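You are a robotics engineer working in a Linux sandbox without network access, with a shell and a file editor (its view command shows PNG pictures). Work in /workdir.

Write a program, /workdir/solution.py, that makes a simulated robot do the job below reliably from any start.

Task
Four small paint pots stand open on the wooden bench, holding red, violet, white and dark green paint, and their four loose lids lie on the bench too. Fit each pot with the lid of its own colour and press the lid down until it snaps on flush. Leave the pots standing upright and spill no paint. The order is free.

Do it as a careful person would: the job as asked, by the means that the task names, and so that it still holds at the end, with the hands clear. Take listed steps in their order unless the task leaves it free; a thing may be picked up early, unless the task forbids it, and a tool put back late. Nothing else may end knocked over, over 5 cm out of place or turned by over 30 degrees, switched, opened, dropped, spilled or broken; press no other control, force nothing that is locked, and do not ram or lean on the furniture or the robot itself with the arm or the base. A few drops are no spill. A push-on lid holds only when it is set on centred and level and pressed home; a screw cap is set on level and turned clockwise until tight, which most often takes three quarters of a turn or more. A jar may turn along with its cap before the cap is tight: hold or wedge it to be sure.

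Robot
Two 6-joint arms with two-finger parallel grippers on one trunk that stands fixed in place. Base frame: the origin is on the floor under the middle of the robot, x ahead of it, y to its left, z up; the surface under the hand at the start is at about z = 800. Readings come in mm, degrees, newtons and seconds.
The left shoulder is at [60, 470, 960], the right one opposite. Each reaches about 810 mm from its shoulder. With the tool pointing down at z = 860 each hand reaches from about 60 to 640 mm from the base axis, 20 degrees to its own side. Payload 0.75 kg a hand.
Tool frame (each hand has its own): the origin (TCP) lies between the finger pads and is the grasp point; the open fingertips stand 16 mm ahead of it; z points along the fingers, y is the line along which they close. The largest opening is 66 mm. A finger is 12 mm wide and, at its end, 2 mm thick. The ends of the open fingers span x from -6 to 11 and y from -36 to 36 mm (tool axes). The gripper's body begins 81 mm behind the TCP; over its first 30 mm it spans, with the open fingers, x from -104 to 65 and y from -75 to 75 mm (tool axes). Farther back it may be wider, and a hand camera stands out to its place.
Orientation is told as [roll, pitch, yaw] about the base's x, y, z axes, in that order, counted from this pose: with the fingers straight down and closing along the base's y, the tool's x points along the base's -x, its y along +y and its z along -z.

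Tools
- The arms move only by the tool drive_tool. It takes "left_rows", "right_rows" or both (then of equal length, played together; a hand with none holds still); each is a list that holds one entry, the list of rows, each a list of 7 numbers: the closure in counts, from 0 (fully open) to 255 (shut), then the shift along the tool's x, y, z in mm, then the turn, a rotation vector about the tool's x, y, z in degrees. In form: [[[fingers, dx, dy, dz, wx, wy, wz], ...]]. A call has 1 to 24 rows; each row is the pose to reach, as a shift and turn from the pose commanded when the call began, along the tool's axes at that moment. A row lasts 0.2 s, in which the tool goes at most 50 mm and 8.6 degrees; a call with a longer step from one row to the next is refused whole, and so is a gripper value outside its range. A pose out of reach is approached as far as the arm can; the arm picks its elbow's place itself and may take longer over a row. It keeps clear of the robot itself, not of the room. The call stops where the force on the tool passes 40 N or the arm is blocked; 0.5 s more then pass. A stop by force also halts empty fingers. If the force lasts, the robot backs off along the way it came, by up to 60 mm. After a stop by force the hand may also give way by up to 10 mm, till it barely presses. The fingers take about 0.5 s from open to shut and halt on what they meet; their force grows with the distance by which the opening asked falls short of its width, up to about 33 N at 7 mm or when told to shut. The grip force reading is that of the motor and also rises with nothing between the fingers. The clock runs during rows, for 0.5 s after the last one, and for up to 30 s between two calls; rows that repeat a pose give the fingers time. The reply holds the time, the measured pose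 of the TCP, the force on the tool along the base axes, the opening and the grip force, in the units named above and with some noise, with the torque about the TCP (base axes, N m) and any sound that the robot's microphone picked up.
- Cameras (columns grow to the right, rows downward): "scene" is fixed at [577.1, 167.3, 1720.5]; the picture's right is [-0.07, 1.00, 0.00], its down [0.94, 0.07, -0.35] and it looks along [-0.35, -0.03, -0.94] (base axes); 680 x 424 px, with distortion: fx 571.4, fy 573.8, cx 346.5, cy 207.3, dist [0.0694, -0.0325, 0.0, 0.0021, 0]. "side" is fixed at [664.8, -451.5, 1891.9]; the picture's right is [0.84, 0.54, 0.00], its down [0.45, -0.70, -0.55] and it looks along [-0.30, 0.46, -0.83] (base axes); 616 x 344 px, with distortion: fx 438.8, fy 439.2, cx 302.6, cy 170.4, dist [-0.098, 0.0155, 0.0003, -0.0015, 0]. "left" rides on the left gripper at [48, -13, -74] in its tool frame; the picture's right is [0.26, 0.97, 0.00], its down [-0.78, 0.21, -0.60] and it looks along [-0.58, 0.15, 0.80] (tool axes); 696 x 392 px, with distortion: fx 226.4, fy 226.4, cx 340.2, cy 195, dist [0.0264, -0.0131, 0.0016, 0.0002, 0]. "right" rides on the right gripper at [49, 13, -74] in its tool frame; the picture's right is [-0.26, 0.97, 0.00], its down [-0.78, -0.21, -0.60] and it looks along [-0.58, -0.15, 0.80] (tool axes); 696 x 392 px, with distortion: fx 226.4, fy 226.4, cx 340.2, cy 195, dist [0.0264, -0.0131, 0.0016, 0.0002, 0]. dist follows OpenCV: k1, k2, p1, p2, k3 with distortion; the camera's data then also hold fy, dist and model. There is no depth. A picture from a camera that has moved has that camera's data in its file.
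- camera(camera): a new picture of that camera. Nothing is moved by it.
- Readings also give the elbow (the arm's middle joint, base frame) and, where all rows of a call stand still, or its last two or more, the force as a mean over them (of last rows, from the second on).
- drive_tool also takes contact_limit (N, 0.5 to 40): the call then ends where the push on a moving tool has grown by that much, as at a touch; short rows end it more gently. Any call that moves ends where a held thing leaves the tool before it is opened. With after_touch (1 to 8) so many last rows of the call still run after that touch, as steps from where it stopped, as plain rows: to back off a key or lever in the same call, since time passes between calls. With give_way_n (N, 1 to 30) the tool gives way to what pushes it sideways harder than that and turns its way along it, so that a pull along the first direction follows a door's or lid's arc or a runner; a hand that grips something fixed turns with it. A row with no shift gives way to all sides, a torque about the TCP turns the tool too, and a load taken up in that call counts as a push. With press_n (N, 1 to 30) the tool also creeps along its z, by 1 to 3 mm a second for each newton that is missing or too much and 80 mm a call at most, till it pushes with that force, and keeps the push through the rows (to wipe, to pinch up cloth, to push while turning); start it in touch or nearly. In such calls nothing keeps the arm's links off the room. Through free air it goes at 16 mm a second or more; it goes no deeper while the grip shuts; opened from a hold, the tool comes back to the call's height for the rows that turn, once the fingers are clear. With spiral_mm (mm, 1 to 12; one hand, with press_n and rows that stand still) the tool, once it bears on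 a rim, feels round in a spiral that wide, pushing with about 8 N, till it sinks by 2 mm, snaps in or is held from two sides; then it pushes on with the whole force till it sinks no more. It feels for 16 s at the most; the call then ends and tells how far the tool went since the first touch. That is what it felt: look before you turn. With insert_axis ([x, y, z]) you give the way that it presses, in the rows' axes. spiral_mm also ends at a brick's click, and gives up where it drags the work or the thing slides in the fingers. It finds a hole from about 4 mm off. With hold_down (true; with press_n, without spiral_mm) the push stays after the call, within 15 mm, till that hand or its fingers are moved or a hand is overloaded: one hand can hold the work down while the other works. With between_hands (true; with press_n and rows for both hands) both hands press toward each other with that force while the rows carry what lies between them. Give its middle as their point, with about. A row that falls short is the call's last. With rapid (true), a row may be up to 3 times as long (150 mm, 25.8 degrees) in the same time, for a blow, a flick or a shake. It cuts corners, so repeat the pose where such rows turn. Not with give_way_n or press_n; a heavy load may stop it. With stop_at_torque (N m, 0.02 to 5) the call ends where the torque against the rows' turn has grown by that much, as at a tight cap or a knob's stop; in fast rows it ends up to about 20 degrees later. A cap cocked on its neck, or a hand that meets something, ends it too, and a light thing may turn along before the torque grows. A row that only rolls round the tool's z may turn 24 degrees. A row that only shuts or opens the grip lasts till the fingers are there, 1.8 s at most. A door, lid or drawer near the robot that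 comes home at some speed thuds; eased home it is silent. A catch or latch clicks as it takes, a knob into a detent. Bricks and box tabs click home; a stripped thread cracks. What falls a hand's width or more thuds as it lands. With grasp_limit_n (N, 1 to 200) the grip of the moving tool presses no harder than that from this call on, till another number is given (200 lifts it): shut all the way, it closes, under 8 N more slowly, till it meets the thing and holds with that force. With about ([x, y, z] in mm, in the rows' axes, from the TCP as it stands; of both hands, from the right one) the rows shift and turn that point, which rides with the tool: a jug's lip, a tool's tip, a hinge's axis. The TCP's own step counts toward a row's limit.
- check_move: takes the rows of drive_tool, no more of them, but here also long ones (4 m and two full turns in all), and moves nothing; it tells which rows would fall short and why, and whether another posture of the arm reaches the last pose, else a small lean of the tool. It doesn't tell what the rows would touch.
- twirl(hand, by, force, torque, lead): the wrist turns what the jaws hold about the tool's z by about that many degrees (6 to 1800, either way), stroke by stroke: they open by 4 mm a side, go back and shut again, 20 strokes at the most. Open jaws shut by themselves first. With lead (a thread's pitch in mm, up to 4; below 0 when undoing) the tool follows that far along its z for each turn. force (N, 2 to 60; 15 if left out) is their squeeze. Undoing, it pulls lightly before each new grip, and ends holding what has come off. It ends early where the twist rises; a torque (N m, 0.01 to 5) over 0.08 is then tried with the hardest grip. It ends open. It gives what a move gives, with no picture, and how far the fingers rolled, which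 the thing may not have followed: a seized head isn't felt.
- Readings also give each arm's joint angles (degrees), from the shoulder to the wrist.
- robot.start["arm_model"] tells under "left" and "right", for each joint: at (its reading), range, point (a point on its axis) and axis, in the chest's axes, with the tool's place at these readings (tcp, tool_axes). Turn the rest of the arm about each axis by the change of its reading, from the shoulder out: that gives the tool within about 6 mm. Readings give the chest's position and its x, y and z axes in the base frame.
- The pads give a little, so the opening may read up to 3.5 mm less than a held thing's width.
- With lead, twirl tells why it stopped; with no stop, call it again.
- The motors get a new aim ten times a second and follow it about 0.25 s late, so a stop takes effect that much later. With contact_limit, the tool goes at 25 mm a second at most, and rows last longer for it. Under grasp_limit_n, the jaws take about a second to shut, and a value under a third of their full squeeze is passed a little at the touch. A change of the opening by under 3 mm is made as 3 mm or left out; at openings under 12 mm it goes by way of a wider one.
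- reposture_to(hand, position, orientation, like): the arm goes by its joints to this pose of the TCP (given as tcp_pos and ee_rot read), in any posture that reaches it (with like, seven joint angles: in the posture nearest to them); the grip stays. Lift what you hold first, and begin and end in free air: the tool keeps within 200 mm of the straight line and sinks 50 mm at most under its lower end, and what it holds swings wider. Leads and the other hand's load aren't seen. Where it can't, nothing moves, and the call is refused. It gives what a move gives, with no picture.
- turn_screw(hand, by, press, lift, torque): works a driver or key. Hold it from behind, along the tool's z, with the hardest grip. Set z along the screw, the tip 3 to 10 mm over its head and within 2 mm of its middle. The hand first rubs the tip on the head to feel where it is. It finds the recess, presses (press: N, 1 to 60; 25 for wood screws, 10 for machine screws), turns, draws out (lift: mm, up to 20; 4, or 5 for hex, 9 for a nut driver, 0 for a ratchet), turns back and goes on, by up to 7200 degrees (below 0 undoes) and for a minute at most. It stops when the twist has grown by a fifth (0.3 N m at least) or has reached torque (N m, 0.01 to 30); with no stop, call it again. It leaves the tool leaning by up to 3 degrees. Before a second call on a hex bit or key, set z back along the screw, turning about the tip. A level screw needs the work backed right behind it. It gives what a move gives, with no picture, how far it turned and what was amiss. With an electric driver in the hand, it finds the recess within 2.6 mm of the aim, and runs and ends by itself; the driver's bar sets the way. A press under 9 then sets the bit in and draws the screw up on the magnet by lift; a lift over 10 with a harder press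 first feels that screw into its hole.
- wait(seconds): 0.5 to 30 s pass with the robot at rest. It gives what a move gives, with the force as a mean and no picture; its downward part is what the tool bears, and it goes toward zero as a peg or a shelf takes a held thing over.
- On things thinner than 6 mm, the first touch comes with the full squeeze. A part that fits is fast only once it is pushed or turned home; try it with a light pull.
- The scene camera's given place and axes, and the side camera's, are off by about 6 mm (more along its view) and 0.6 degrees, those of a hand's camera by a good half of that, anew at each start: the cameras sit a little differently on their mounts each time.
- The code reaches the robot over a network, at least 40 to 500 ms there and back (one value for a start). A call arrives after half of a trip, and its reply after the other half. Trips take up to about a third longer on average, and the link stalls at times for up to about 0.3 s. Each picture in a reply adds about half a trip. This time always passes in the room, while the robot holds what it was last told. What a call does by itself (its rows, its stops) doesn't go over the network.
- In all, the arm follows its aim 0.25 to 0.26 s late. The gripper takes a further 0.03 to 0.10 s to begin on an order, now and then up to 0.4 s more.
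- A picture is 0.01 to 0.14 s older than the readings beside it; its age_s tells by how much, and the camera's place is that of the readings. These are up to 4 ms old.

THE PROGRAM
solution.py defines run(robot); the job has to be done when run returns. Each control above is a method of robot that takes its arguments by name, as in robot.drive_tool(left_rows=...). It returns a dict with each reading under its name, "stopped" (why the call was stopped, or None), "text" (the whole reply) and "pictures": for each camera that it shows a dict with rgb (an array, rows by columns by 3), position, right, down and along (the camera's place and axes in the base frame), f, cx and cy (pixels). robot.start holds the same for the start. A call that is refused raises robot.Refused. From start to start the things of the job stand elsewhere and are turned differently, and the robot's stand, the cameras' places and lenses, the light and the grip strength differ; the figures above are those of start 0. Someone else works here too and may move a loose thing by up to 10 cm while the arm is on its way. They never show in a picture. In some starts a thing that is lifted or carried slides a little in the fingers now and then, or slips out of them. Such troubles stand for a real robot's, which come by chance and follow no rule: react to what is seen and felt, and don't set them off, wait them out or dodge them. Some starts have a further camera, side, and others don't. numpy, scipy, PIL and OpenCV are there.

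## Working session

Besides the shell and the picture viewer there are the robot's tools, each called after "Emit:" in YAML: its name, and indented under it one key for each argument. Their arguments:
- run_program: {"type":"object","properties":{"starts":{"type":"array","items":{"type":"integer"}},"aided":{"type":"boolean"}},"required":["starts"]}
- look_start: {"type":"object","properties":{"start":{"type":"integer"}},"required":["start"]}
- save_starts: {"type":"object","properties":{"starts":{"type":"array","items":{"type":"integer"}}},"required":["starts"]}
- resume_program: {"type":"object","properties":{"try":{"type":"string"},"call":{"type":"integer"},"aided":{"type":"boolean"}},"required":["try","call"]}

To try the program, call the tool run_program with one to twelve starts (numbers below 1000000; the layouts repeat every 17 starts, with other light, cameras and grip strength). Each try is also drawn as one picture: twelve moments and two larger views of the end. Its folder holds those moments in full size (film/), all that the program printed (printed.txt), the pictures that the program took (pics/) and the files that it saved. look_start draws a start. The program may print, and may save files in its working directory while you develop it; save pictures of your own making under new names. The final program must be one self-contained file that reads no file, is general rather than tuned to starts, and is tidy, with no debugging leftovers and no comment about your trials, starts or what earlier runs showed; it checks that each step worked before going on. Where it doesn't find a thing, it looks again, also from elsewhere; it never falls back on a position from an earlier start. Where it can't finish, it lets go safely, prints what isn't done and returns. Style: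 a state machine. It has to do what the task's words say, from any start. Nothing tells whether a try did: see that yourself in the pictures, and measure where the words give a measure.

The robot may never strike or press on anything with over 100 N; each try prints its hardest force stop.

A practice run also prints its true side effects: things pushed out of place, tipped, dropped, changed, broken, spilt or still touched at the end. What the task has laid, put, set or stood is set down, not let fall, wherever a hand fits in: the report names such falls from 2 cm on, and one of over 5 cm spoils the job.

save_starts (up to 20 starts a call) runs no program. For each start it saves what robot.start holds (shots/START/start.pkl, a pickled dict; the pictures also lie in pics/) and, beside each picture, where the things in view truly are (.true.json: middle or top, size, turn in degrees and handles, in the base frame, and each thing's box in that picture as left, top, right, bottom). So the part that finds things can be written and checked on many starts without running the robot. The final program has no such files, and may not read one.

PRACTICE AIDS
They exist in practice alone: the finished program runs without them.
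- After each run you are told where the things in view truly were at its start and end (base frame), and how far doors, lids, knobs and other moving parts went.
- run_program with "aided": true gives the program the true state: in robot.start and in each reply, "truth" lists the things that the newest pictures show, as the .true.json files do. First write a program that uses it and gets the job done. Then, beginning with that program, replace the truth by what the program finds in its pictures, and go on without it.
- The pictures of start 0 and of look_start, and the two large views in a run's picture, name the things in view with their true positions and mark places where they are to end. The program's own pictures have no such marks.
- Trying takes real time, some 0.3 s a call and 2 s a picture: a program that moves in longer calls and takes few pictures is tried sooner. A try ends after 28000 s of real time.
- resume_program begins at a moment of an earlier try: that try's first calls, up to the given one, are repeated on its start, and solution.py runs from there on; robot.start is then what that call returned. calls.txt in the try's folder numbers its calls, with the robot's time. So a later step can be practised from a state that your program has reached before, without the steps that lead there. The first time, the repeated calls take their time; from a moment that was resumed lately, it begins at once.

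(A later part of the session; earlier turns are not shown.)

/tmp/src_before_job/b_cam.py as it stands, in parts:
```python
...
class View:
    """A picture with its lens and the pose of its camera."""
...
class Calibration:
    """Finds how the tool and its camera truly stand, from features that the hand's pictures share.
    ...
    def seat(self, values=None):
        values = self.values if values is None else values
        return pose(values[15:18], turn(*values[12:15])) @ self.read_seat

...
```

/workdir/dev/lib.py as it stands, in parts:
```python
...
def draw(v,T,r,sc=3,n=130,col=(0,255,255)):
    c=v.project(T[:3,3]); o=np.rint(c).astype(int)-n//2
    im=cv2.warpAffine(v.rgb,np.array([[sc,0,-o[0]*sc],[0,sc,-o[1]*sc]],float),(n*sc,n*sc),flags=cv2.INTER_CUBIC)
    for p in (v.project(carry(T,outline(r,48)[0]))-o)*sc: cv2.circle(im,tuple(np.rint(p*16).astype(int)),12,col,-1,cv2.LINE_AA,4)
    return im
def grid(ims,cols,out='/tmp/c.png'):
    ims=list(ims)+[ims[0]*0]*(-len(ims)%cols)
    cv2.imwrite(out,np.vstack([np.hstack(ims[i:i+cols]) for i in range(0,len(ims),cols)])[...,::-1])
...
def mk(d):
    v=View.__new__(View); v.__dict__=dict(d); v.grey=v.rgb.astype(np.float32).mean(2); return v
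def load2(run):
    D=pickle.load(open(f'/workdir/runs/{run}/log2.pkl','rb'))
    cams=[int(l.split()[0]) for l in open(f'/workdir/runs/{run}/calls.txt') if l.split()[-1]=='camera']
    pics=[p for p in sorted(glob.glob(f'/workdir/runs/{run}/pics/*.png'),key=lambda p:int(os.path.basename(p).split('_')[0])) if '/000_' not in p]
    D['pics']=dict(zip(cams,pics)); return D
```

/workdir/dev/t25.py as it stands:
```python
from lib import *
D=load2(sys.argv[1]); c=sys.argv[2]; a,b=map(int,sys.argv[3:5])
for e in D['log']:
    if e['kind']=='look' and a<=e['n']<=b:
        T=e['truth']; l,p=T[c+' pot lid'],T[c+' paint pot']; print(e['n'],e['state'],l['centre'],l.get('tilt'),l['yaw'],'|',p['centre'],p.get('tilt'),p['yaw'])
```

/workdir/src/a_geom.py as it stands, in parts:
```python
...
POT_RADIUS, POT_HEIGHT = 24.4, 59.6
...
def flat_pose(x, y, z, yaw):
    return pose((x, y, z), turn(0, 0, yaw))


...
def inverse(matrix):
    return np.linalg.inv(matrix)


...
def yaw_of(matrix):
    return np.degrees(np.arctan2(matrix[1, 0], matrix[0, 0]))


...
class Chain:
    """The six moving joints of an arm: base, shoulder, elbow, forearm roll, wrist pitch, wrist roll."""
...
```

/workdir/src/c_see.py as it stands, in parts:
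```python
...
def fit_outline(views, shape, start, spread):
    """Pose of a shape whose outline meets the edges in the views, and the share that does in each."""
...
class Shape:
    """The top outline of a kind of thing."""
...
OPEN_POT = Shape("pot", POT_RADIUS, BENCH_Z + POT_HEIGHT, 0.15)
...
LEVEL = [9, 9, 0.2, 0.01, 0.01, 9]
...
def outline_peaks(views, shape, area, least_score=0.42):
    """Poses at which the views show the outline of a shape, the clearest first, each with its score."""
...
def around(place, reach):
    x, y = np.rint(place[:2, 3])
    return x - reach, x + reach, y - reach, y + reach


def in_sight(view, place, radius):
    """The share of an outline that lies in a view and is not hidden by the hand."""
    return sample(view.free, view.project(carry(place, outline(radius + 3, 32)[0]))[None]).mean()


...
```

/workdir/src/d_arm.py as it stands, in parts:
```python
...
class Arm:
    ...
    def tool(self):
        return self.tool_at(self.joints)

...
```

```bash
cd /workdir && grep -vE "^\s+(bear|line_up|reach)|^\s+look .* T |choose" runs/023_start8/printed.txt | sed -E 's/ +/ /g' | cut -c1-230 | sed -n 1,175p
```

```text
[0] prepare None left None 
 seen pot3/vio[456, 117]0.90 pot3/red[425, 321]0.80 lid3/vio[379, 227]0.91 lid3/dar[383, -12]0.73 lid3/red[381, 107]0.72 pot3/whi[459, -127]0.46 lid3/whi[385, -133]0.43 pot3/dar[431, -214]0.93 pot3/whi[441, -137]0.86 lid3/whi[366,
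 pots {'red': [425, 321], 'vio': [456, 117], 'whi': [441, -137], 'dar': [431, -214]} lids {'red': [381, 107, 807], 'vio': [379, 227, 807], 'whi': [366, -141, 807], 'dar': [367, -21, 807]}
[63] find_pot dark green right (0, 0.0, '') 
 measure [ 431.03 -214.86 859.83] gap [ 0.03 0.14 0.23 -0. -0. 2.43]
[72] find_lid dark green right (0, 0.0, '') 
[78] grasp dark green right (0, 0.0, '') c0.2 q[ 56. 47. 63. 1. 69. -34.]
 look 82 w65.9 [] 
 measure [365.77 -21.59 807.73] gap [-0.23 -0.59 0.73 -0. 0.02 -0.71]
 look 87 lid-goal [-1.1 0.51 0.6 0.62 0.45 -0.38] grip [-1.1 1. 0.1 0.3 -0.7 0.1] w52.6 [0.85, 0.85] 
[88] bring dark green right (0, 0.0, '') 
 STOP 89 stopped in row 11 (right hand): the held thing left the tool; the commanded pose is now the measured one
bring: the lid has slipped out of the fingers
[89] recover dark green right (0, 0.0, '') 
[90] search dark green right (0, 0.0, '') 
 seen pot3/vio[456, 117]0.87 pot3/red[427, 321]0.74 lid3/vio[379, 227]0.88 lid3/red[381, 107]0.68 pot3/dar[431, -214]0.91 pot3/whi[441, -136]0.83 lid10/whi[354, -155]0.54 pot3/vio[442, 108]0.61
 pots {'red': [427, 321], 'vio': [456, 117], 'whi': [441, -136], 'dar': [431, -214]} lids {'red': [381, 107, 807], 'vio': [379, 227, 807], 'whi': [365, -141, 807]}
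[121] search dark green left (0, 0.0, '') 
 seen pot3/vio[456, 117]0.87 pot3/red[427, 322]0.67 lid10/whi[374, -85]0.55 lid3/vio[378, 226]0.80 lid3/red[381, 107]0.67 lid3/whi[372, -148]0.53 pot3/whi[441, -137]0.84 pot3/dar[431, -214]0.75 lid3/red[367, 99]0.62 lid3/whi[353, 
 pots {'red': [427, 322], 'vio': [456, 117], 'whi': [441, -137], 'dar': [431, -214]} lids {'red': [381, 107, 807], 'vio': [378, 226, 807], 'whi': [353, -150, 807]}
[164] search dark green right (0, 0.0, '') 
 seen pot3/vio[456, 117]0.85 pot3/red[426, 322]0.78 lid3/vio[379, 227]0.89 lid3/red[381, 107]0.70 pot3/dar[431, -214]0.91 pot3/whi[441, -137]0.84 pot3/whi[353, -145]0.44
 pots {'red': [426, 322], 'vio': [456, 117], 'whi': [441, -137], 'dar': [431, -214]} lids {'red': [381, 107, 807], 'vio': [379, 227, 807], 'whi': [353, -150, 807]}
[195] search dark green left (0, 0.0, '') 
 seen pot3/vio[456, 117]0.87 pot3/red[426, 322]0.74 lid3/vio[379, 227]0.88 lid3/red[381, 107]0.69 pot3/whi[459, -127]0.42 pot3/dar[431, -214]0.91 pot3/whi[441, -137]0.84 lid10/whi[355, -156]0.53 pot3/vio[441, 107]0.58
 pots {'red': [426, 322], 'vio': [456, 117], 'whi': [441, -137], 'dar': [431, -214]} lids {'red': [381, 107, 807], 'vio': [379, 227, 807], 'whi': [353, -150, 807]}
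[227] find_pot violet left (8, 0.6, '') 
 measure [455.5 117.14 860.01] gap [ 0.5 0.14 0.41 0. -0. 3.1 ]
[236] find_lid violet left (8, 0.6, '') 
[242] grasp violet left (8, 0.6, '') c0.2 q[ 40. 21. 112. -5. 43. 46.]
 look 246 w65.9 [] 
 measure [378.94 227.09 806.62] gap [-0.06 0.09 -0.38 -0.03 0.06 0.77]
 look 251 lid-goal [ 0.82 -0.84 -0.78 0.17 -2.69 0.71] grip [-0.6 -0.3 -1.5 0.2 -3. 0. ] w52.6 [0.7, 0.71] 
[252] bring violet left (8, 0.6, '') 
 look 255 lid-goal [18.63 5.47 20.97 0.52 -4.51 1.78] grip [ 0.7 0.1 -7.6 -0.2 -7.6 1.8] w52.2 [0.28, 0.44] 
 measure [455.27 117.21 860.05] gap [-0.22 0.06 0.04 -0. 0. 0.14]
[255] set_on violet left (8, 0.6, '') c0.0 q[43. 38. 68. -1. 73. 56.]
[266] press violet left (8, 0.6, '') 
 heard: snap
[271] release violet left (8, 0.6, '') 
[273] check violet left (8, 0.6, '') 
 recognise [0.77, 0.3, 0.16, 0.26] [-0.47 -0.19 0.26 0.01 0.92 0.57]
The violet lid sits flush on its pot.
[275] find_pot red left (0, 1.3, '') 
 measure [425.58 320.75 859.82] gap [-0.42 -0.25 0.22 -0. -0. -4.13]
[284] find_lid red left (0, 1.3, '') 
[290] grasp red left (0, 1.3, '') c1.4 q[49. 36. 84. 3. 62. 49.]
 look 294 w65.9 [] 
 measure [381.05 107.13 806.87] gap [ 1.05 0.13 -0.13 -0.04 0.03 0.68]
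 look 299 lid-goal [ 1.23 -0.67 0.06 -0.25 -0.61 0.52] grip [-0.3 -0.3 -0.8 -0.1 -0.5 0. ] w52.9 [0.84, 0.84] 
[300] bring red left (0, 1.3, '') 
 STOP 301 stopped in row 4 (left hand): the held thing left the tool; the commanded pose is now the measured one
bring: the lid has slipped out of the fingers
[301] recover red left (0, 1.3, '') 
[302] search red left (0, 1.3, '') 
 seen lid10/vio[455, 117]0.87 pot3/red[427, 322]0.67 lid10/whi[373, -88]0.55 lid3/red[389, 121]0.66 lid3/whi[372, -148]0.53 pot3/whi[441, -137]0.84 pot3/dar[431, -214]0.75 lid3/whi[353, -150]0.58 lid3/red[377, 114]0.56
 pots {'red': [427, 322], 'vio': [455, 117], 'whi': [441, -137], 'dar': [431, -214]} lids {'whi': [353, -150, 807], 'red': [389, 121, 807]}
[346] find_pot red left (8, 0.6, '') 
 measure [425.25 320.74 860.03] gap [ 1.25 -0.26 0.43 -0. -0. -4.35]
[355] find_lid red left (8, 0.6, '') 
[361] grasp red left (8, 0.6, '') c0.0 q[49. 32. 91. -4. 53. 46.]
 look 365 w65.5 [] 
 recognise [0.46, 0.24, 0.43, 0.24] [-0.21 0.62 -0.17 -0.1 0.4 1.12]
 measure [391.9 121.62 806.97] gap [-0.1 0.62 -0.03 -0. -0.01 1.4 ]
 look 371 lid-goal [ 1.65 -2.93 -1.71 -0.2 -2.63 1.23] grip [ 0.9 -0.2 -2.8 0. -2.7 0. ] w52.6 [0.72, 0.73] 
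[372] bring red left (8, 0.6, '') 
 look 375 lid-goal [16.42 2.68 28.25 -0.72 1.33 -0.01] grip [ 0.1 -0.3 -1.8 -0.8 -1.4 0.2] w52.6 [0.54, 0.54] 
 measure [425.27 320.53 860.06] gap [ 0.01 -0.2 0.04 0. 0. -0.14]
[375] set_on red left (8, 0.6, '') c0.0 q[ 24. 13. 110. -1. 55. 37.]
[385] press red left (8, 0.6, '') 
 heard: snap
[390] release red left (8, 0.6, '') 
[392] check red left (8, 0.6, '') 
 recognise [0.76, 0.29, 0.25, 0.27] [-0.09 -0.54 -0.41 -0.08 0.68 0.01]
The red lid sits flush on its pot.
[395] find_pot white right (0, 4.6, '') 
 measure [ 440.48 -137.03 860.19] gap [ 0.48 -0.03 0.59 0. -0. -1.98]
[404] find_lid white right (0, 4.6, '') 
[410] grasp white right (0, 4.6, '') c4.6 q[47. 28. 99. 1. 52. 41.]
 look 414 w65.5 [] 
 measure [ 355.64 -149.91 807.23] gap [ 2.64 0.09 0.23 -0.01 -0.05 -12.68]
 look 419 lid-goal [ 5.83 0.85 -3.15 -0.47 24. -13. ] grip [ 2.5 -2.5 -3.3 -0.3 24.1 -0.6] w52.6 [0.13, 0.25] 
[420] bring white right (0, 4.6, '') 
bring: the lid is not seen between the fingers
[423] recover white right (0, 4.6, '') 
[423] put_down white right (0, 4.6, '') 
[428] find_pot white right (8, 0.4, '') 
 measure [ 440.52 -137.15 860.37] gap [ 0.52 -0.15 0.77 0. -0. -2.81]
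[437] find_lid white right (8, 0.4, '') 
[443] grasp white right (8, 0.4, '') c0.3 q[58. 45. 68. -7. 67. 99.]
 look 447 w65.9 [] 
 recognise [0.18, 0.17, 0.25, 0.24] None
 measure [365.69 -37.9 807.44] gap [ 0.69 0.1 0.44 -0. -0. 2.67]
 look 452 lid-goal [ 1.57 -0.11 1.01 0.07 -0.04 2.82] grip [-0. 0. 0. 0. 0. 0.] w52.6 [] 
[453] turn_over white right (8, 0.4, '') 
 look 457 w65.9 [] 
 recognise [0.2, 0.23, 0.18, 0.32] None
turn_over: the top of the white lid is not seen
[463] recover white right (8, 0.4, '') 
[463] put_down white right (8, 0.4, '') 
[469] find_pot dark green right (8, 0.5, '') 
 measure [ 431.15 -214.83 859.77] gap [ 0.15 0.17 0.17 -0. 0. 2.39]
[478] find_lid dark green right (8, 0.5, '') 
[484] grasp dark green right (8, 0.5, '') c0.1 q[ 55. 24. 106. -9. 45. 70.]
 look 488 w65.9 [] 
 recognise [0.19, 0.24, 0.18, 0.26] None
 measure [ 322. -141.6 807.04] gap [ 1. -0.6 0.04 -0. 0. -1.27]
 look 494 lid-goal [ 2.56 2.48 1.4 0.03 -0.04 -1.1 ] grip [-0. 0. 0. 0. 0. 0.] w52.6 [] 
[495] turn_over dark green right (8, 0.5, '') 
 look 499 w65.9 [] 
 recognise [0.34, 0.82, 0.37, 0.41] [13.73 9.32 1.96 -1.11 -0.39 2.72]
 look 503 w65.9 [] 
 recognise [0.42, 0.76, 0.42, 0.41] [-0.07 0.83 1.23 -0.16 -0.22 -0.04]
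 look 509 w65.9 [] 
 recognise [0.45, 0.67, 0.41, 0.35] [ 0.06 0.33 0.64 0.36 0.07 -0.06]
 look 516 lid-goal [ 27.78 168.17 188.68 -82.36 3.43 7.84] grip [-0.6 -1. 3.8 0.7 -7.5 0. ] w52.9 [0.62, 0.65] 
[516] put_down dark green left (8, 0.5, '') 
[522] find_pot white right (0, 0.5, '') 
 measure [ 440.64 -137.02 860.04] gap [ 0.64 -0.02 0.44 0. -0. -2.66]
[531] find_lid white right (0, 0.5, '') 
[537] grasp white right (0, 0.5, '') c0.0 q[60. 48. 61. 1. 69. 16.]
 look 541 w65.9 [] 
 recognise [0.23, 0.2, 0.15, 0.19] None
 measure [334.16 1.62 807.4 ] gap [ 0.16 -0.38 0.4 0. -0. 2.04]
 look 546 lid-goal [-0.42 2.53 1.44 0.3 -0.04 2.1 ] grip [0. 0. 0. 0. 0. 0.] w52.6 [] 
[547] turn_over white right (0, 0.5, '') 
 look 552 w65.9 [] 
 recognise [0.24, 0.26, 0.23, 0.2] None
turn_over: the top of the white lid is not seen
[556] recover white right (0, 0.5, '') 
[556] put_down white right (0, 0.5, '') 
[561] find_pot dark green right (16, 1.0, '') 
 measure [ 431.29 -214.76 859.66] gap [ 0.29 0.24 0.06 -0. 0. 2.47]
[570] find_lid dark green right (16, 1.0, '') 
[576] grasp dark green right (16, 1.0, '') c0.1 q[ 65. 51. 56. 9. 57. -28.]
 look 580 w65.9 [] 
 recognise [0.44, 0.4, 0.79, 0.39] [-0.07 -1.31 0.58 -0.4 0.13 -1.07]
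 measure [298.15 91.06 808.34] gap [ 0.15 -0.94 1.34 0.1 0.01 -0.74]
 look 586 lid-goal [-0.49 -0.48 1.45 0.17 -0.25 -0.72] grip [-1.6 1. -1.8 -0.1 0.1 0. ] w52.6 [0.58, 0.86] 
[587] bring dark green right (16, 1.0, '') 
 look 590 lid-goal [ 4.97 11.45 26.67 3.08 -2.16 1.53] grip [-1.8 1. -2.2 -0.5 -3.6 1.4] w52.6 [0.78, 0.79] 
 measure [ 431.25 -214.84 859.66] gap [-0.04 -0.08 0.01 -0. -0. -0.42]
[590] set_on dark green right (16, 1.0, '') c0.1 q[ 31. 18. 105. 13. 43. -39.]
[602] press dark green right (16, 1.0, '') 
 heard: snap
[610] release dark green right (16, 1.0, '') 
[612] check dark green right (16, 1.0, '') 
 recognise [0.43, 0.34, 0.8, 0.37] [-1.95 -1.66 -0.6 -0.32 0.49 0.38]
The dark green lid sits flush on its pot.
[614] find_pot white right (8, 0.9, '') 
 measure [ 440.86 -136.76 860.15] gap [-0.14 -0.76 0.55 0. -0. -3.07]
[623] find_lid white right (8, 0.9, '') 
[629] grasp white right (8, 0.9, '') c0.0 q[ 58. 42. 72. 6. 57. -33.]
 look 633 w65.9 [] 
 recognise [0.21, 0.23, 0.19, 0.22] None
 measure [333.96 0.2 807.59] gap [-0.04 0.2 0.59 0. -0. 1.71]
 look 639 lid-goal [-0.11 2.17 2.14 -0.06 -0.02 1.99] grip [-0. 0. 0. 0. 0. 0.] w52.6 [] 
[640] turn_over white right (8, 0.9, '') 
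 look 645 w65.9 [] 
 recognise [0.23, 0.2, 0.2, 0.33] None
turn_over: the top of the white lid is not seen
[648] recover white right (8, 0.9, '') 
[648] put_down white right (8, 0.9, '') 
[654] find_pot white right (16, 1.0, '') 
 measure [ 440.75 -137.04 860.06] gap [-0.25 -0.04 0.46 0. -0. -3.01]
[663] find_lid white right (16, 1.0, '') 
[669] grasp white right (16, 1.0, '') c0.0 q[61. 37. 83. -5. 43. 21.]
 look 673 w65.9 [] 
 recognise [0.25, 0.19, 0.15, 0.23] None
 measure [334.76 -0.71 807.42] gap [ 0.76 0.29 0.42 0. -0. 0.14]
 look 679 lid-goal [ 1.59 3.41 2.47 0.41 -0.1 0.54] grip [-0. 0. 0. 0. 0. 0.] w52.6 [] 
[680] turn_over white right (16, 1.0, '') 
 look 685 w65.9 [] 
 recognise [0.17, 0.21, 0.19, 0.33] None
turn_over: the top of the white lid is not seen
```

```bash
cd /workdir && grep -vE "^\s+(bear|line_up|reach)|^\s+look .* T |choose" runs/023_start12/printed.txt | sed -E 's/ +/ /g' | cut -c1-230 | sed -n 1,140p
```

```text
[0] prepare None left None 
 seen pot3/vio[468, 67]0.86 pot3/whi[457, -13]0.79 pot3/red[466, 171]0.74 lid3/vio[370, 217]0.91 lid3/dar[368, -21]0.75 lid3/red[369, 98]0.71 lid3/whi[368, -140]0.52 pot3/dar[391, -264]0.93 pot3/whi[461, -17]0.73 lid10/vio[474, 61
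 pots {'red': [466, 171], 'vio': [468, 67], 'whi': [457, -13], 'dar': [391, -264]} lids {'red': [369, 98, 807], 'vio': [370, 217, 807], 'whi': [368, -147, 807], 'dar': [371, -26, 807]}
[63] find_pot dark green right (0, 2.3, '') 
 measure [ 391.35 -263.75 859.65] gap [ 0.35 0.25 0.05 -0. -0. -1.81]
[72] find_lid dark green right (0, 2.3, '') 
[78] grasp dark green right (0, 2.3, '') c1.8 q[55. 47. 63. 4. 67. 54.]
 look 82 w66.0 [] 
 measure [369.96 -26.86 807.83] gap [-0.04 -0.86 0.83 -0. -0.13 -1.28]
 look 87 lid-goal [ 0.37 0.5 -0.14 0.09 -1.98 -1.03] grip [ 0.2 0.6 -1.2 0.2 -1.8 -0. ] w52.7 [0.67, 0.68] 
[88] bring dark green right (0, 2.3, '') 
 STOP 89 stopped in row 8 (right hand): the held thing left the tool; the commanded pose is now the measured one
bring: the lid has slipped out of the fingers
[89] recover dark green right (0, 2.3, '') 
[90] search dark green right (0, 2.3, '') 
 seen pot3/vio[468, 67]0.85 pot3/whi[458, -13]0.80 pot3/red[467, 172]0.75 lid3/vio[369, 217]0.87 lid3/red[369, 98]0.66 lid3/dar[405, -135]0.43 pot3/dar[391, -264]0.90 pot3/whi[460, -18]0.75 pot3/vio[474, 63]0.69 lid3/dar[405, -137
 pots {'red': [467, 172], 'vio': [468, 67], 'whi': [458, -13], 'dar': [391, -264]} lids {'red': [369, 98, 807], 'vio': [369, 217, 807], 'whi': [368, -146, 807], 'dar': [405, -137, 807]}
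[121] find_pot red left (0, 0.5, '') 
 measure None
find_pot: the red pot is not where it was seen
[130] recover red left (0, 0.5, '') 
[131] search red left (0, 0.5, '') 
 seen pot3/vio[468, 67]0.83 pot3/whi[456, -13]0.70 pot3/red[466, 172]0.65 lid3/vio[369, 217]0.80 pot3/whi[366, -89]0.48 lid3/red[367, 98]0.67 lid3/whi[363, -141]0.51 pot3/dar[391, -263]0.79 pot3/whi[461, -18]0.69 lid10/vio[473, 60
 pots {'vio': [468, 67], 'whi': [456, -13], 'dar': [391, -263], 'red': [466, 172]} lids {'red': [367, 98, 807], 'vio': [369, 217, 807], 'whi': [364, -148, 807], 'dar': [405, -138, 807]}
[174] find_pot white right (16, 2.2, '') 
 measure [460.41 -19.38 860.06] gap [ 0.41 -0.38 0.46 -0. -0. 3.59]
[183] find_lid white right (16, 2.2, '') 
[189] grasp white right (16, 2.2, '') c0.6 q[ 52. 25. 106. -16. 38. 65.]
 look 193 w66.0 [] 
 measure [ 364.64 -147.32 807.13] gap [ 0.64 0.68 0.13 -0.11 -0.03 0.73]
 look 199 lid-goal [ 2.1 3.33 -0.29 0.53 -3.03 -1.18] grip [ 0.1 0.2 -1.3 0.4 -3. -1.8] w52.7 [0.59, 0.59] 
[200] bring white right (16, 2.2, '') 
 look 203 lid-goal [14.39 4.2 24.28 2.71 -5.68 0.19] grip [ 1.7 -0.4 -2. 1.1 -9.6 -1.6] w52.7 [0.18, 0.25] 
 measure [460.63 -18.86 860.12] gap [ 0.22 0.52 0.06 -0. 0. -0.21]
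[203] set_on white right (16, 2.2, '') c1.3 q[51. 49. 48. -4. 69. 31.]
[214] bring white right (16, 2.2, '') 
 look 218 lid-goal [13.8 4.13 28.61 -0.6 -0.4 0.19] grip [ 0.1 0.4 -2.8 -3.1 -4.1 -1.1] w52.7 [0.3, 0.3] 
 measure [460.96 -18.78 860.11] gap [ 0.54 0.6 0.06 -0. 0. -0.52]
[218] set_on white right (16, 2.2, '') c1.0 q[50. 48. 50. -0. 68. 30.]
set_on: the lid is not seen between the fingers
[229] recover white right (16, 2.2, '') 
[229] put_down white right (16, 2.2, '') 
[235] find_pot white right (24, 1.6, '') 
 measure [460.8 -18.71 860.52] gap [-0.2 0.29 0.92 0. -0. 3.11]
[244] find_lid white right (24, 1.6, '') 
[250] grasp white right (24, 1.6, '') c0.0 q[58. 33. 93. -6. 28. 19.]
 look 254 w66.0 [] 
 recognise [0.24, 0.13, 0.26, 0.29] None
 measure [362.17 -23.28 807.63] gap [ 0.17 -0.28 0.63 0. -0. -3.25]
 look 260 lid-goal [ 1.75 3.84 1.59 0.32 -0.38 -3.12] grip [0. 0. 0. 0. 0. 0.] w52.7 [] 
[261] turn_over white right (24, 1.6, '') 
 look 266 w66.0 [] 
 recognise [0.23, 0.24, 0.2, 0.24] None
turn_over: the top of the white lid is not seen
[269] recover white right (24, 1.6, '') 
[269] put_down white right (24, 1.6, '') 
[276] find_pot red left (8, 1.5, '') 
 measure None
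find_pot: the red pot is not where it was seen
[285] recover red left (8, 1.5, '') 
[286] search red left (8, 1.5, '') 
 seen pot3/vio[467, 67]0.79 lid3/vio[369, 217]0.88 pot3/red[466, 172]0.68 pot3/whi[457, -12]0.65 lid3/whi[330, 5]0.72 lid3/red[368, 98]0.66 pot3/dar[391, -264]0.90 pot3/whi[461, -17]0.69 lid3/dar[394, -142]0.88 lid10/vio[473, 59]0
 pots {'vio': [467, 67], 'whi': [461, -17], 'dar': [391, -264], 'red': [466, 172]} lids {'red': [368, 98, 807], 'vio': [369, 217, 807], 'dar': [394, -142, 807], 'whi': [330, 5, 807]}
[317] find_pot dark green right (0, 0.5, '') 
 measure [ 391.36 -263.99 859.59] gap [ 0.36 1.01 -0.01 -0. -0. -1.7 ]
[326] find_lid dark green right (0, 0.5, '') 
[332] grasp dark green right (0, 0.5, '') c0.4 q[ 44. 33. 89. 4. 55. -39.]
 look 336 w65.7 [] 
 recognise [0.28, 0.79, 0.26, 0.34] [ 0.47 -0.38 -0.3 0.13 0.36 1.2 ]
 measure [ 393.2 -141.86 806.89] gap [ 0.2 0.14 -0.11 -0.05 -0. 0.93]
 look 341 lid-goal [ 0.65 0.33 -0.28 0.05 0.17 1.26] grip [-1.4 0.7 -0.3 0.2 0. 0.3] w52.7 [0.83, 0.83] 
[342] bring dark green right (0, 0.5, '') 
 look 345 lid-goal [21.89 -5.06 27.63 0.17 -0.34 0.06] grip [-1.4 0.7 -0.4 0.3 -0.3 0.3] w52.7 [0.69, 0.69] 
 measure [ 391.64 -263.69 859.64] gap [ 0.28 0.3 0.04 -0. 0. -0.14]
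[345] set_on dark green right (0, 0.5, '') c0.0 q[ 31. 15. 107. 4. 55. 40.]
[357] press dark green right (0, 0.5, '') 
 heard: snap
[362] release dark green right (0, 0.5, '') 
[364] check dark green right (0, 0.5, '') 
 recognise [0.32, 0.8, 0.29, 0.35] [-1.79 -0.92 -0.1 0.32 0.45 0.55]
The dark green lid sits flush on its pot.
[367] find_pot violet left (8, 1.0, '') 
 measure [468.8 66.51 859.64] gap [-0.2 -0.49 0.04 -0. -0. 4.15]
[377] find_lid violet left (8, 1.0, '') 
[383] grasp violet left (8, 1.0, '') c0.5 q[ 36. 21. 112. 8. 43. -57.]
 look 387 w66.0 [] 
 measure [369.23 217.06 806.15] gap [ 0.23 0.06 -0.85 0.05 -0.01 -0.74]
 look 392 lid-goal [ 1.6 -0.29 -1.22 -0.89 -0.53 -1.23] grip [-0.9 0.1 -0.7 0.6 -0.7 -0.6] w52.7 [0.69, 0.69] 
[393] bring violet left (8, 1.0, '') 
 look 396 lid-goal [ 5.25 -16.83 23.31 0.25 0.94 0.35] grip [-1. 0.1 -1. 0. -0.4 -0.4] w52.7 [0.59, 0.59] 
 measure [469.01 66.6 859.6 ] gap [ 0.22 0.1 -0.05 -0. 0. 0.49]
[396] set_on violet left (8, 1.0, '') c0.3 q[ 43. 47. 53. 3. 74. -24.]
[407] press violet left (8, 1.0, '') 
 heard: snap
[415] release violet left (8, 1.0, '') 
[417] check violet left (8, 1.0, '') 
 recognise [0.68, 0.25, 0.22, 0.28] [-0.31 0.09 -0.57 -0.12 -0.07 0.06]
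The violet lid sits flush on its pot.
[419] find_pot red left (0, 1.1, '') 
 measure None
find_pot: the red pot is not where it was seen
[428] recover red left (0, 1.1, '') 
[429] search red left (0, 1.1, '') 
 seen lid10/vio[468, 67]0.84 pot3/whi[458, -13]0.80 pot3/red[466, 171]0.76 lid3/red[368, 98]0.66 lid10/dar[389, -264]0.89 pot3/whi[461, -18]0.75 lid10/vio[473, 62]0.65
 pots {'vio': [468, 67], 'whi': [458, -13], 'dar': [389, -264]} lids {'red': [368, 98, 807], 'whi': [361, 60, 863]}
[460] search red right (0, 1.1, '') 
 seen lid10/vio[467, 67]0.80 pot3/whi[457, -13]0.69 pot3/red[466, 172]0.65 lid3/whi[330, 4]0.78 lid3/red[367, 98]0.67 lid10/dar[389, -263]0.80 lid10/vio[473, 61]0.64 pot3/whi[461, -19]0.68 lid3/whi[333, 0]0.77 lid3/red[373, 94]0.6
 pots {'vio': [467, 67], 'whi': [457, -13], 'dar': [389, -263]} lids {'red': [367, 98, 807], 'whi': [330, 4, 807]}
[503] find_pot white left (24, 2.9, '') 
 measure [457.75 -13.08 859.61] gap [-0.25 -0.08 0.01 -0. -0. 3.47]
[513] find_lid white left (24, 2.9, '') 
[519] grasp white left (24, 2.9, '') c0.9 q[ 63. 34. 93. -14. 32. 31.]
 look 523 w65.7 [] 
 recognise [0.14, 0.07, 0.19, 0.28] None
 measure [329.67 3.38 806.39] gap [-0.33 0.38 -0.61 0. 0. 2.93]
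 look 528 lid-goal [ 0.81 -0.15 0.66 -0. -0.06 2.82] grip [0. 0. 0. 0. 0. 0.] w52.7 [] 
[529] turn_over white left (24, 2.9, '') 
 look 534 w65.7 [] 
 recognise [0.18, 0.24, 0.21, 0.2] None
turn_over: the top of the white lid is not seen
[537] recover white left (24, 2.9, '') 
[537] put_down white left (24, 2.9, '') 
[543] find_pot white left (30, 1.9, '') 
 measure [457.62 -12.92 859.87] gap [-0.38 0.08 0.27 -0. -0. 3.54]
[552] find_lid white left (30, 1.9, '') 
[558] grasp white left (30, 1.9, '') c0.2 q[ 67. 44. 74. -20. 35. 38.]
 look 562 w66.0 [] 
 recognise [0.13, 0.1, 0.14, 0.33] [ 0.31 -0.27 -2.13 0.63 -1.63 7.14]
 measure [336.99 -77.55 805.99] gap [-0.01 0.45 -1.01 -0.03 -0.24 2. ]
 look 568 lid-goal [-0.5 -1.09 -1.66 -0.09 -0.34 1.65] grip [-2.2 0. -1.9 -0. -0.1 -0.2] w52.7 [0.18, 0.85] 
[569] bring white left (30, 1.9, '') 
 look 572 lid-goal [ 3.24 -6.58 28.6 -3.44 -0.94 1.61] grip [-2.8 0.1 -1.7 -0.4 -3.6 1.2] w52.7 [0.82, 0.82] 
 measure [457.57 -12.86 859.82] gap [-0.05 0.06 -0.05 -0. -0. -0.39]
[572] set_on white left (30, 1.9, '') c0.1 q[ 47. 43. 65. 15. 46. -29.]
[584] press white left (30, 1.9, '') 
 heard: snap
[592] release white left (30, 1.9, '') 
[594] check white left (30, 1.9, '') 
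 recognise [0.14, 0.09, 0.09, 0.32] [ 0.32 0.32 -0.56 -0.44 -0.95 4.92]
The white lid sits flush on its pot.
```

```bash
cd /workdir/dev && python3 t25.py 023_start8 white 80 130 | sed -n '1p;$p'; python3 t25.py 023_start8 "dark green" 80 130 | sed -n '$p'; python3 t25.py 023_start8 white 405 452;  python3 t25.py 023_start8 "dark green" 405 490 | awk 'NR%3==1'; python3 t25.py 023_start12 white 80 200 | awk 'NR%9==1';  python3 t25.py 023_start12 "dark green" 80 260 | awk 'NR%9==1'; cat > t37.py <<'EOF'
from lib import *
ims=[]
for a in sys.argv[1:]:
    run,ns=a.split(':'); D=load2(run); L={e['n']:e for e in D['log'] if e['kind']=='look'}
    for n in map(int,ns.split(',')):
        e=L[n]; im=e['view']['rgb'].copy(); cv2.putText(im,f'{run} {n}',(5,15),0,0.5,(0,255,255)); ims.append(im)
grid(ims,2)
EOF
grep -n "" ../runs/023_start12/calls.txt | sed -n 121,131p; python3 t37.py 023_start8:407,414,419,422 023_start12:193,124,127,130
```

```text
82 grasp [370.0, -140.0, 804.0] 0 -90.0 | [445.0, -135.0, 830.0] 0 80.0
130 search [370.0, -140.0, 804.0] 0 -90.0 | [445.0, -135.0, 830.0] 0 80.0
130 search [357.0, -148.0, 811.0] 180 4.0 | [436.0, -213.0, 830.0] 0 -117.0
407 find_lid [370.0, -140.0, 804.0] 0 -90.0 | [445.0, -135.0, 830.0] 0 80.0
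410 find_lid [370.0, -140.0, 804.0] 0 -90.0 | [445.0, -135.0, 830.0] 0 80.0
414 grasp [370.0, -140.0, 804.0] 0 -90.0 | [445.0, -135.0, 830.0] 0 80.0
419 grasp [372.0, -144.0, 804.0] 0 -84.0 | [445.0, -135.0, 830.0] 0 80.0
431 find_pot [369.0, -37.0, 804.0] 0 -34.0 | [445.0, -135.0, 830.0] 0 80.0
434 find_pot [369.0, -37.0, 804.0] 0 -34.0 | [445.0, -135.0, 830.0] 0 80.0
437 find_pot [369.0, -37.0, 804.0] 0 -34.0 | [445.0, -135.0, 830.0] 0 80.0
440 find_lid [369.0, -37.0, 804.0] 0 -34.0 | [445.0, -135.0, 830.0] 0 80.0
443 find_lid [369.0, -37.0, 804.0] 0 -34.0 | [445.0, -135.0, 830.0] 0 80.0
447 grasp [369.0, -37.0, 804.0] 0 -34.0 | [445.0, -135.0, 830.0] 0 80.0
452 grasp [370.0, -36.0, 804.0] 0 -34.0 | [445.0, -135.0, 830.0] 0 80.0
407 find_lid [357.0, -148.0, 811.0] 180 4.0 | [436.0, -213.0, 830.0] 0 -117.0
419 grasp [326.0, -144.0, 808.0] 171 -14.0 | [436.0, -213.0, 830.0] 0 -117.0
437 find_pot [326.0, -140.0, 804.0] 180 -9.0 | [436.0, -213.0, 830.0] 0 -117.0
447 grasp [326.0, -140.0, 804.0] 180 -9.0 | [436.0, -213.0, 830.0] 0 -117.0
472 find_pot [326.0, -140.0, 804.0] 180 -9.0 | [436.0, -213.0, 830.0] 0 -117.0
481 find_lid [326.0, -140.0, 804.0] 180 -9.0 | [436.0, -213.0, 830.0] 0 -117.0
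82 grasp [370.0, -140.0, 804.0] 0 -90.0 | [460.0, -10.0, 830.0] 0 19.0
115 search [368.0, -141.0, 804.0] 0 -92.0 | [460.0, -10.0, 830.0] 0 19.0
143 search [368.0, -141.0, 804.0] 0 -92.0 | [460.0, -10.0, 830.0] 0 19.0
171 search [368.0, -141.0, 804.0] 0 -92.0 | [460.0, -10.0, 830.0] 0 19.0
82 grasp [370.0, -20.0, 804.0] 0 -90.0 | [396.0, -256.0, 830.0] 0 -98.0
115 search [406.0, -130.0, 808.0] 9 -106.0 | [396.0, -256.0, 830.0] 0 -98.0
143 search [406.0, -130.0, 808.0] 9 -106.0 | [396.0, -256.0, 830.0] 0 -98.0
171 search [406.0, -130.0, 808.0] 9 -106.0 | [396.0, -256.0, 830.0] 0 -98.0
203 bring [396.0, -134.0, 804.0] 0 -95.0 | [396.0, -256.0, 830.0] 0 -98.0
250 find_lid [396.0, -134.0, 804.0] 0 -95.0 | [396.0, -256.0, 830.0] 0 -98.0
121:121 237.5 s camera
122:122 250.2 s drive_tool
123:123 251.7 s wait
124:124 252.1 s camera
125:125 255.1 s drive_tool
126:126 256.6 s wait
127:127 257.1 s camera
128:128 260.2 s drive_tool
129:129 261.6 s wait
130:130 262.3 s camera
131:131 265.5 s drive_toolTraceback (most recent call last):
  File "/workdir/dev/t37.py", line 6, in <module>
    e=L[n]; im=e['view']['rgb'].copy(); cv2.putText(im,f'{run} {n}',(5,15),0,0.5,(0,255,255)); ims.append(im)
      ~^^^
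KeyError: 422
```

```bash
cd /workdir/dev && python3 t37.py 023_start8:407,414,419 023_start12:193,124,127,130,199
```

```text
(no output)
```

View /tmp/c.png

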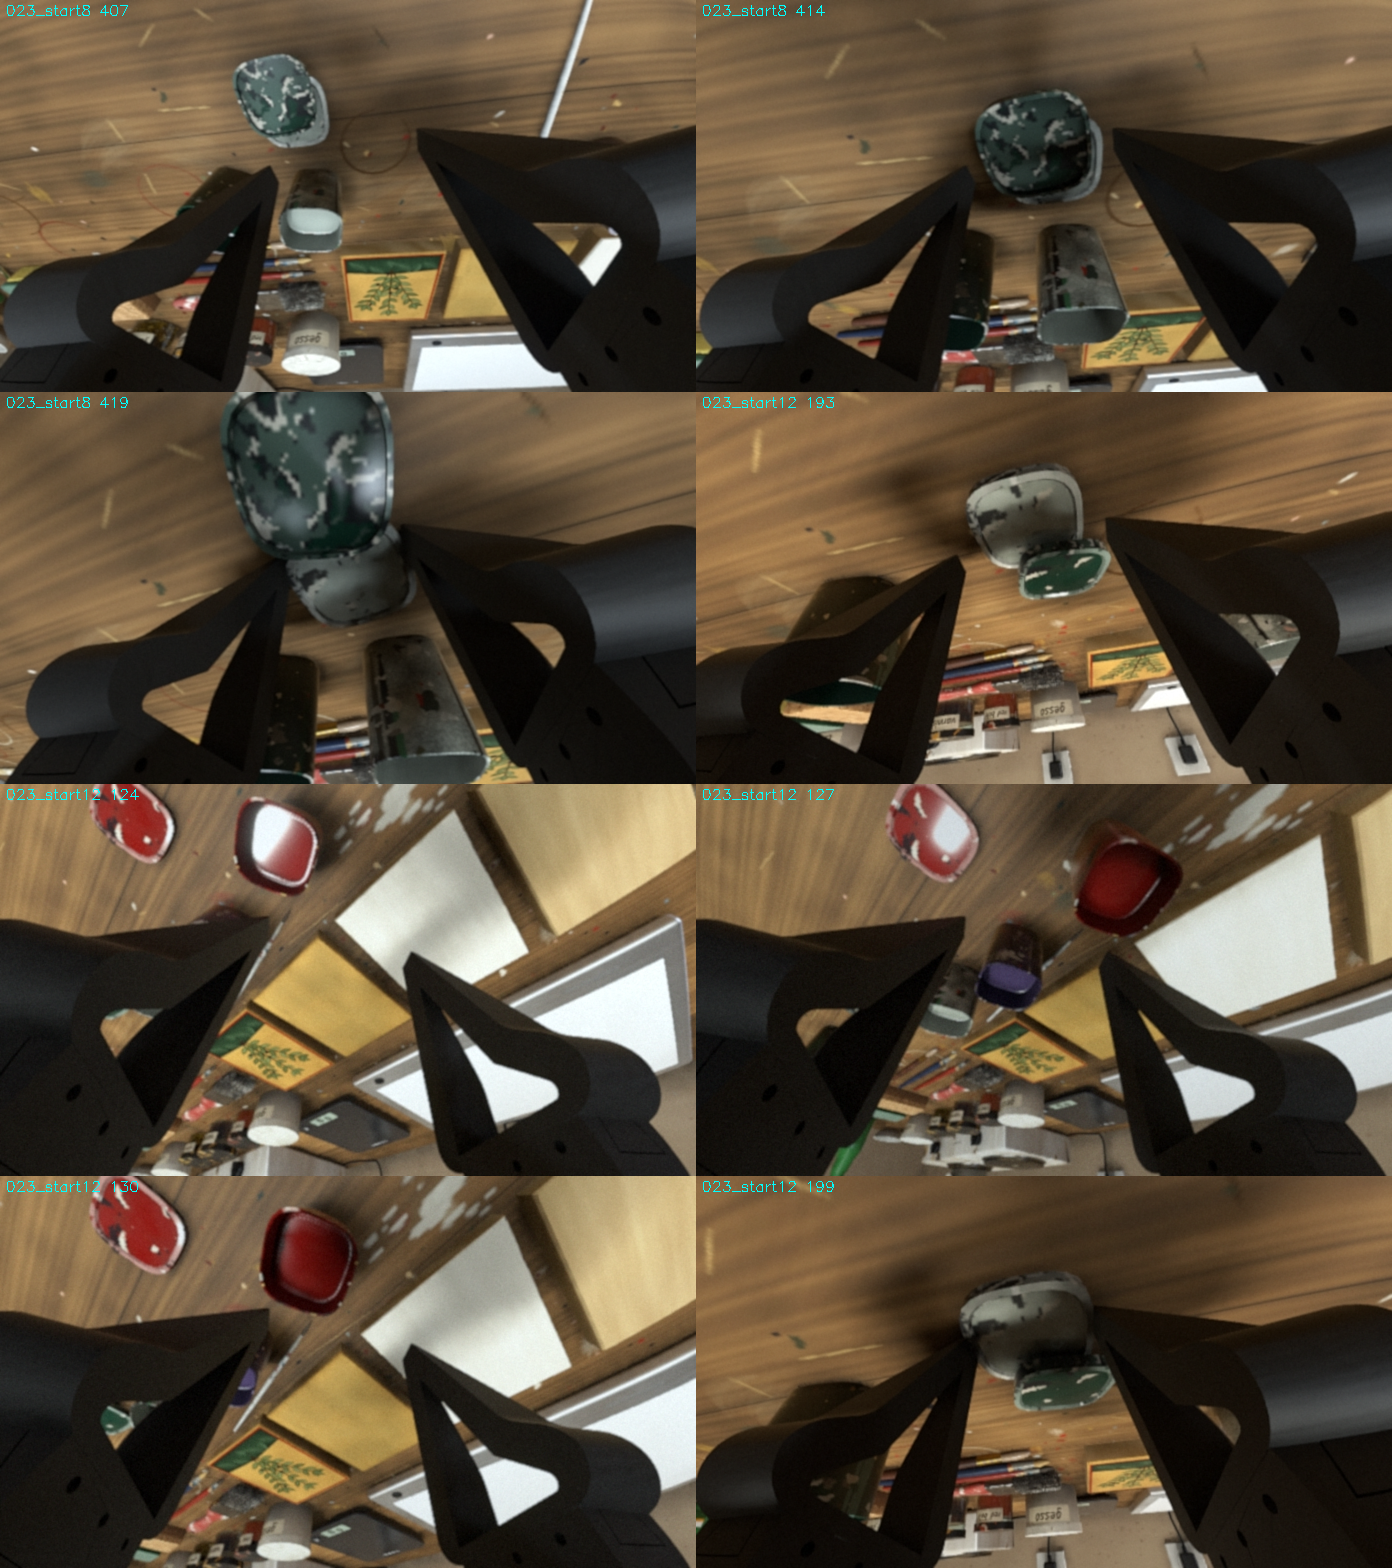

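```bash
cd /workdir/dev && cat > t38.py <<'EOF'
from lib import *
D=load2('023_start12'); L=[e for e in D['log'] if e['kind']=='look']; ims=[]
for ns in ((124,127,130),(279,282,285)):
    E=[e for e in L if e['n'] in ns]; V=[mk(e['view']) for e in E]
    h='left'; ch=Chain(D['start'],h); cal=Calibration(ch,inverse(ch.tool)@View(D['start']['pictures'][h]).pose)
    cal.values=[e for e in L if e['hand']==h and e['n']>ns[-1]][0]['values']
    for v in V: v.pose=cal.tool(v.joints)@cal.seat()
    pk=outline_peaks(V,OPEN_POT,around(flat_pose(466,172,0,0),20)); print([(p[:2,3],yaw_of(p),s) for p,s in pk])
    for shade in (0.15,0.05,0.3,0.6):
        p,sh=fit_outline(V,Shape('p',POT_RADIUS,859.6,shade),pk[0][0],LEVEL); print(shade,p[:3,3],yaw_of(p),sh,[in_sight(v,p,POT_RADIUS) for v in V])
    p,sh=fit_outline(V,OPEN_POT,pk[0][0],LEVEL)
    ims+=[draw(v,p,POT_RADIUS,3,140) for v in V]
grid(ims,3)
EOF
python3 t38.py
```

```text
[(array([465., 171.]), np.float64(29.999999999999996), np.float32(0.7794794))]
0.15 [464.97 171.23 859.46] 29.737334845756237 [0.37 0.31 0.39] [np.float64(1.0), np.float64(1.0), np.float64(1.0)]
0.05 [464.64 171.25 859.71] 24.061900716318544 [0.4  0.33 0.51] [np.float64(1.0), np.float64(1.0), np.float64(1.0)]
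0.3 [465.14 171.41 859.32] 30.725218468493185 [0.36 0.38 0.44] [np.float64(1.0), np.float64(1.0), np.float64(1.0)]
0.6 [464.9  171.5  859.09] 26.022432040314495 [0.46 0.52 0.69] [np.float64(1.0), np.float64(1.0), np.float64(1.0)]
[(array([465., 171.]), np.float64(29.999999999999996), np.float32(0.78139734))]
0.15 [464.68 171.81 859.49] 25.46709583889388 [0.41 0.36 0.59] [np.float64(1.0), np.float64(1.0), np.float64(1.0)]
0.05 [464.62 171.73 859.67] 25.010174833958683 [0.31 0.36 0.49] [np.float64(1.0), np.float64(1.0), np.float64(1.0)]
0.3 [464.56 171.83 859.3 ] 24.909121099172665 [0.51 0.49 0.63] [np.float64(1.0), np.float64(1.0), np.float64(1.0)]
0.6 [464.6  171.77 859.22] 24.012620084335108 [0.55 0.59 0.74] [np.float64(1.0), np.float64(1.0), np.float64(1.0)]
```

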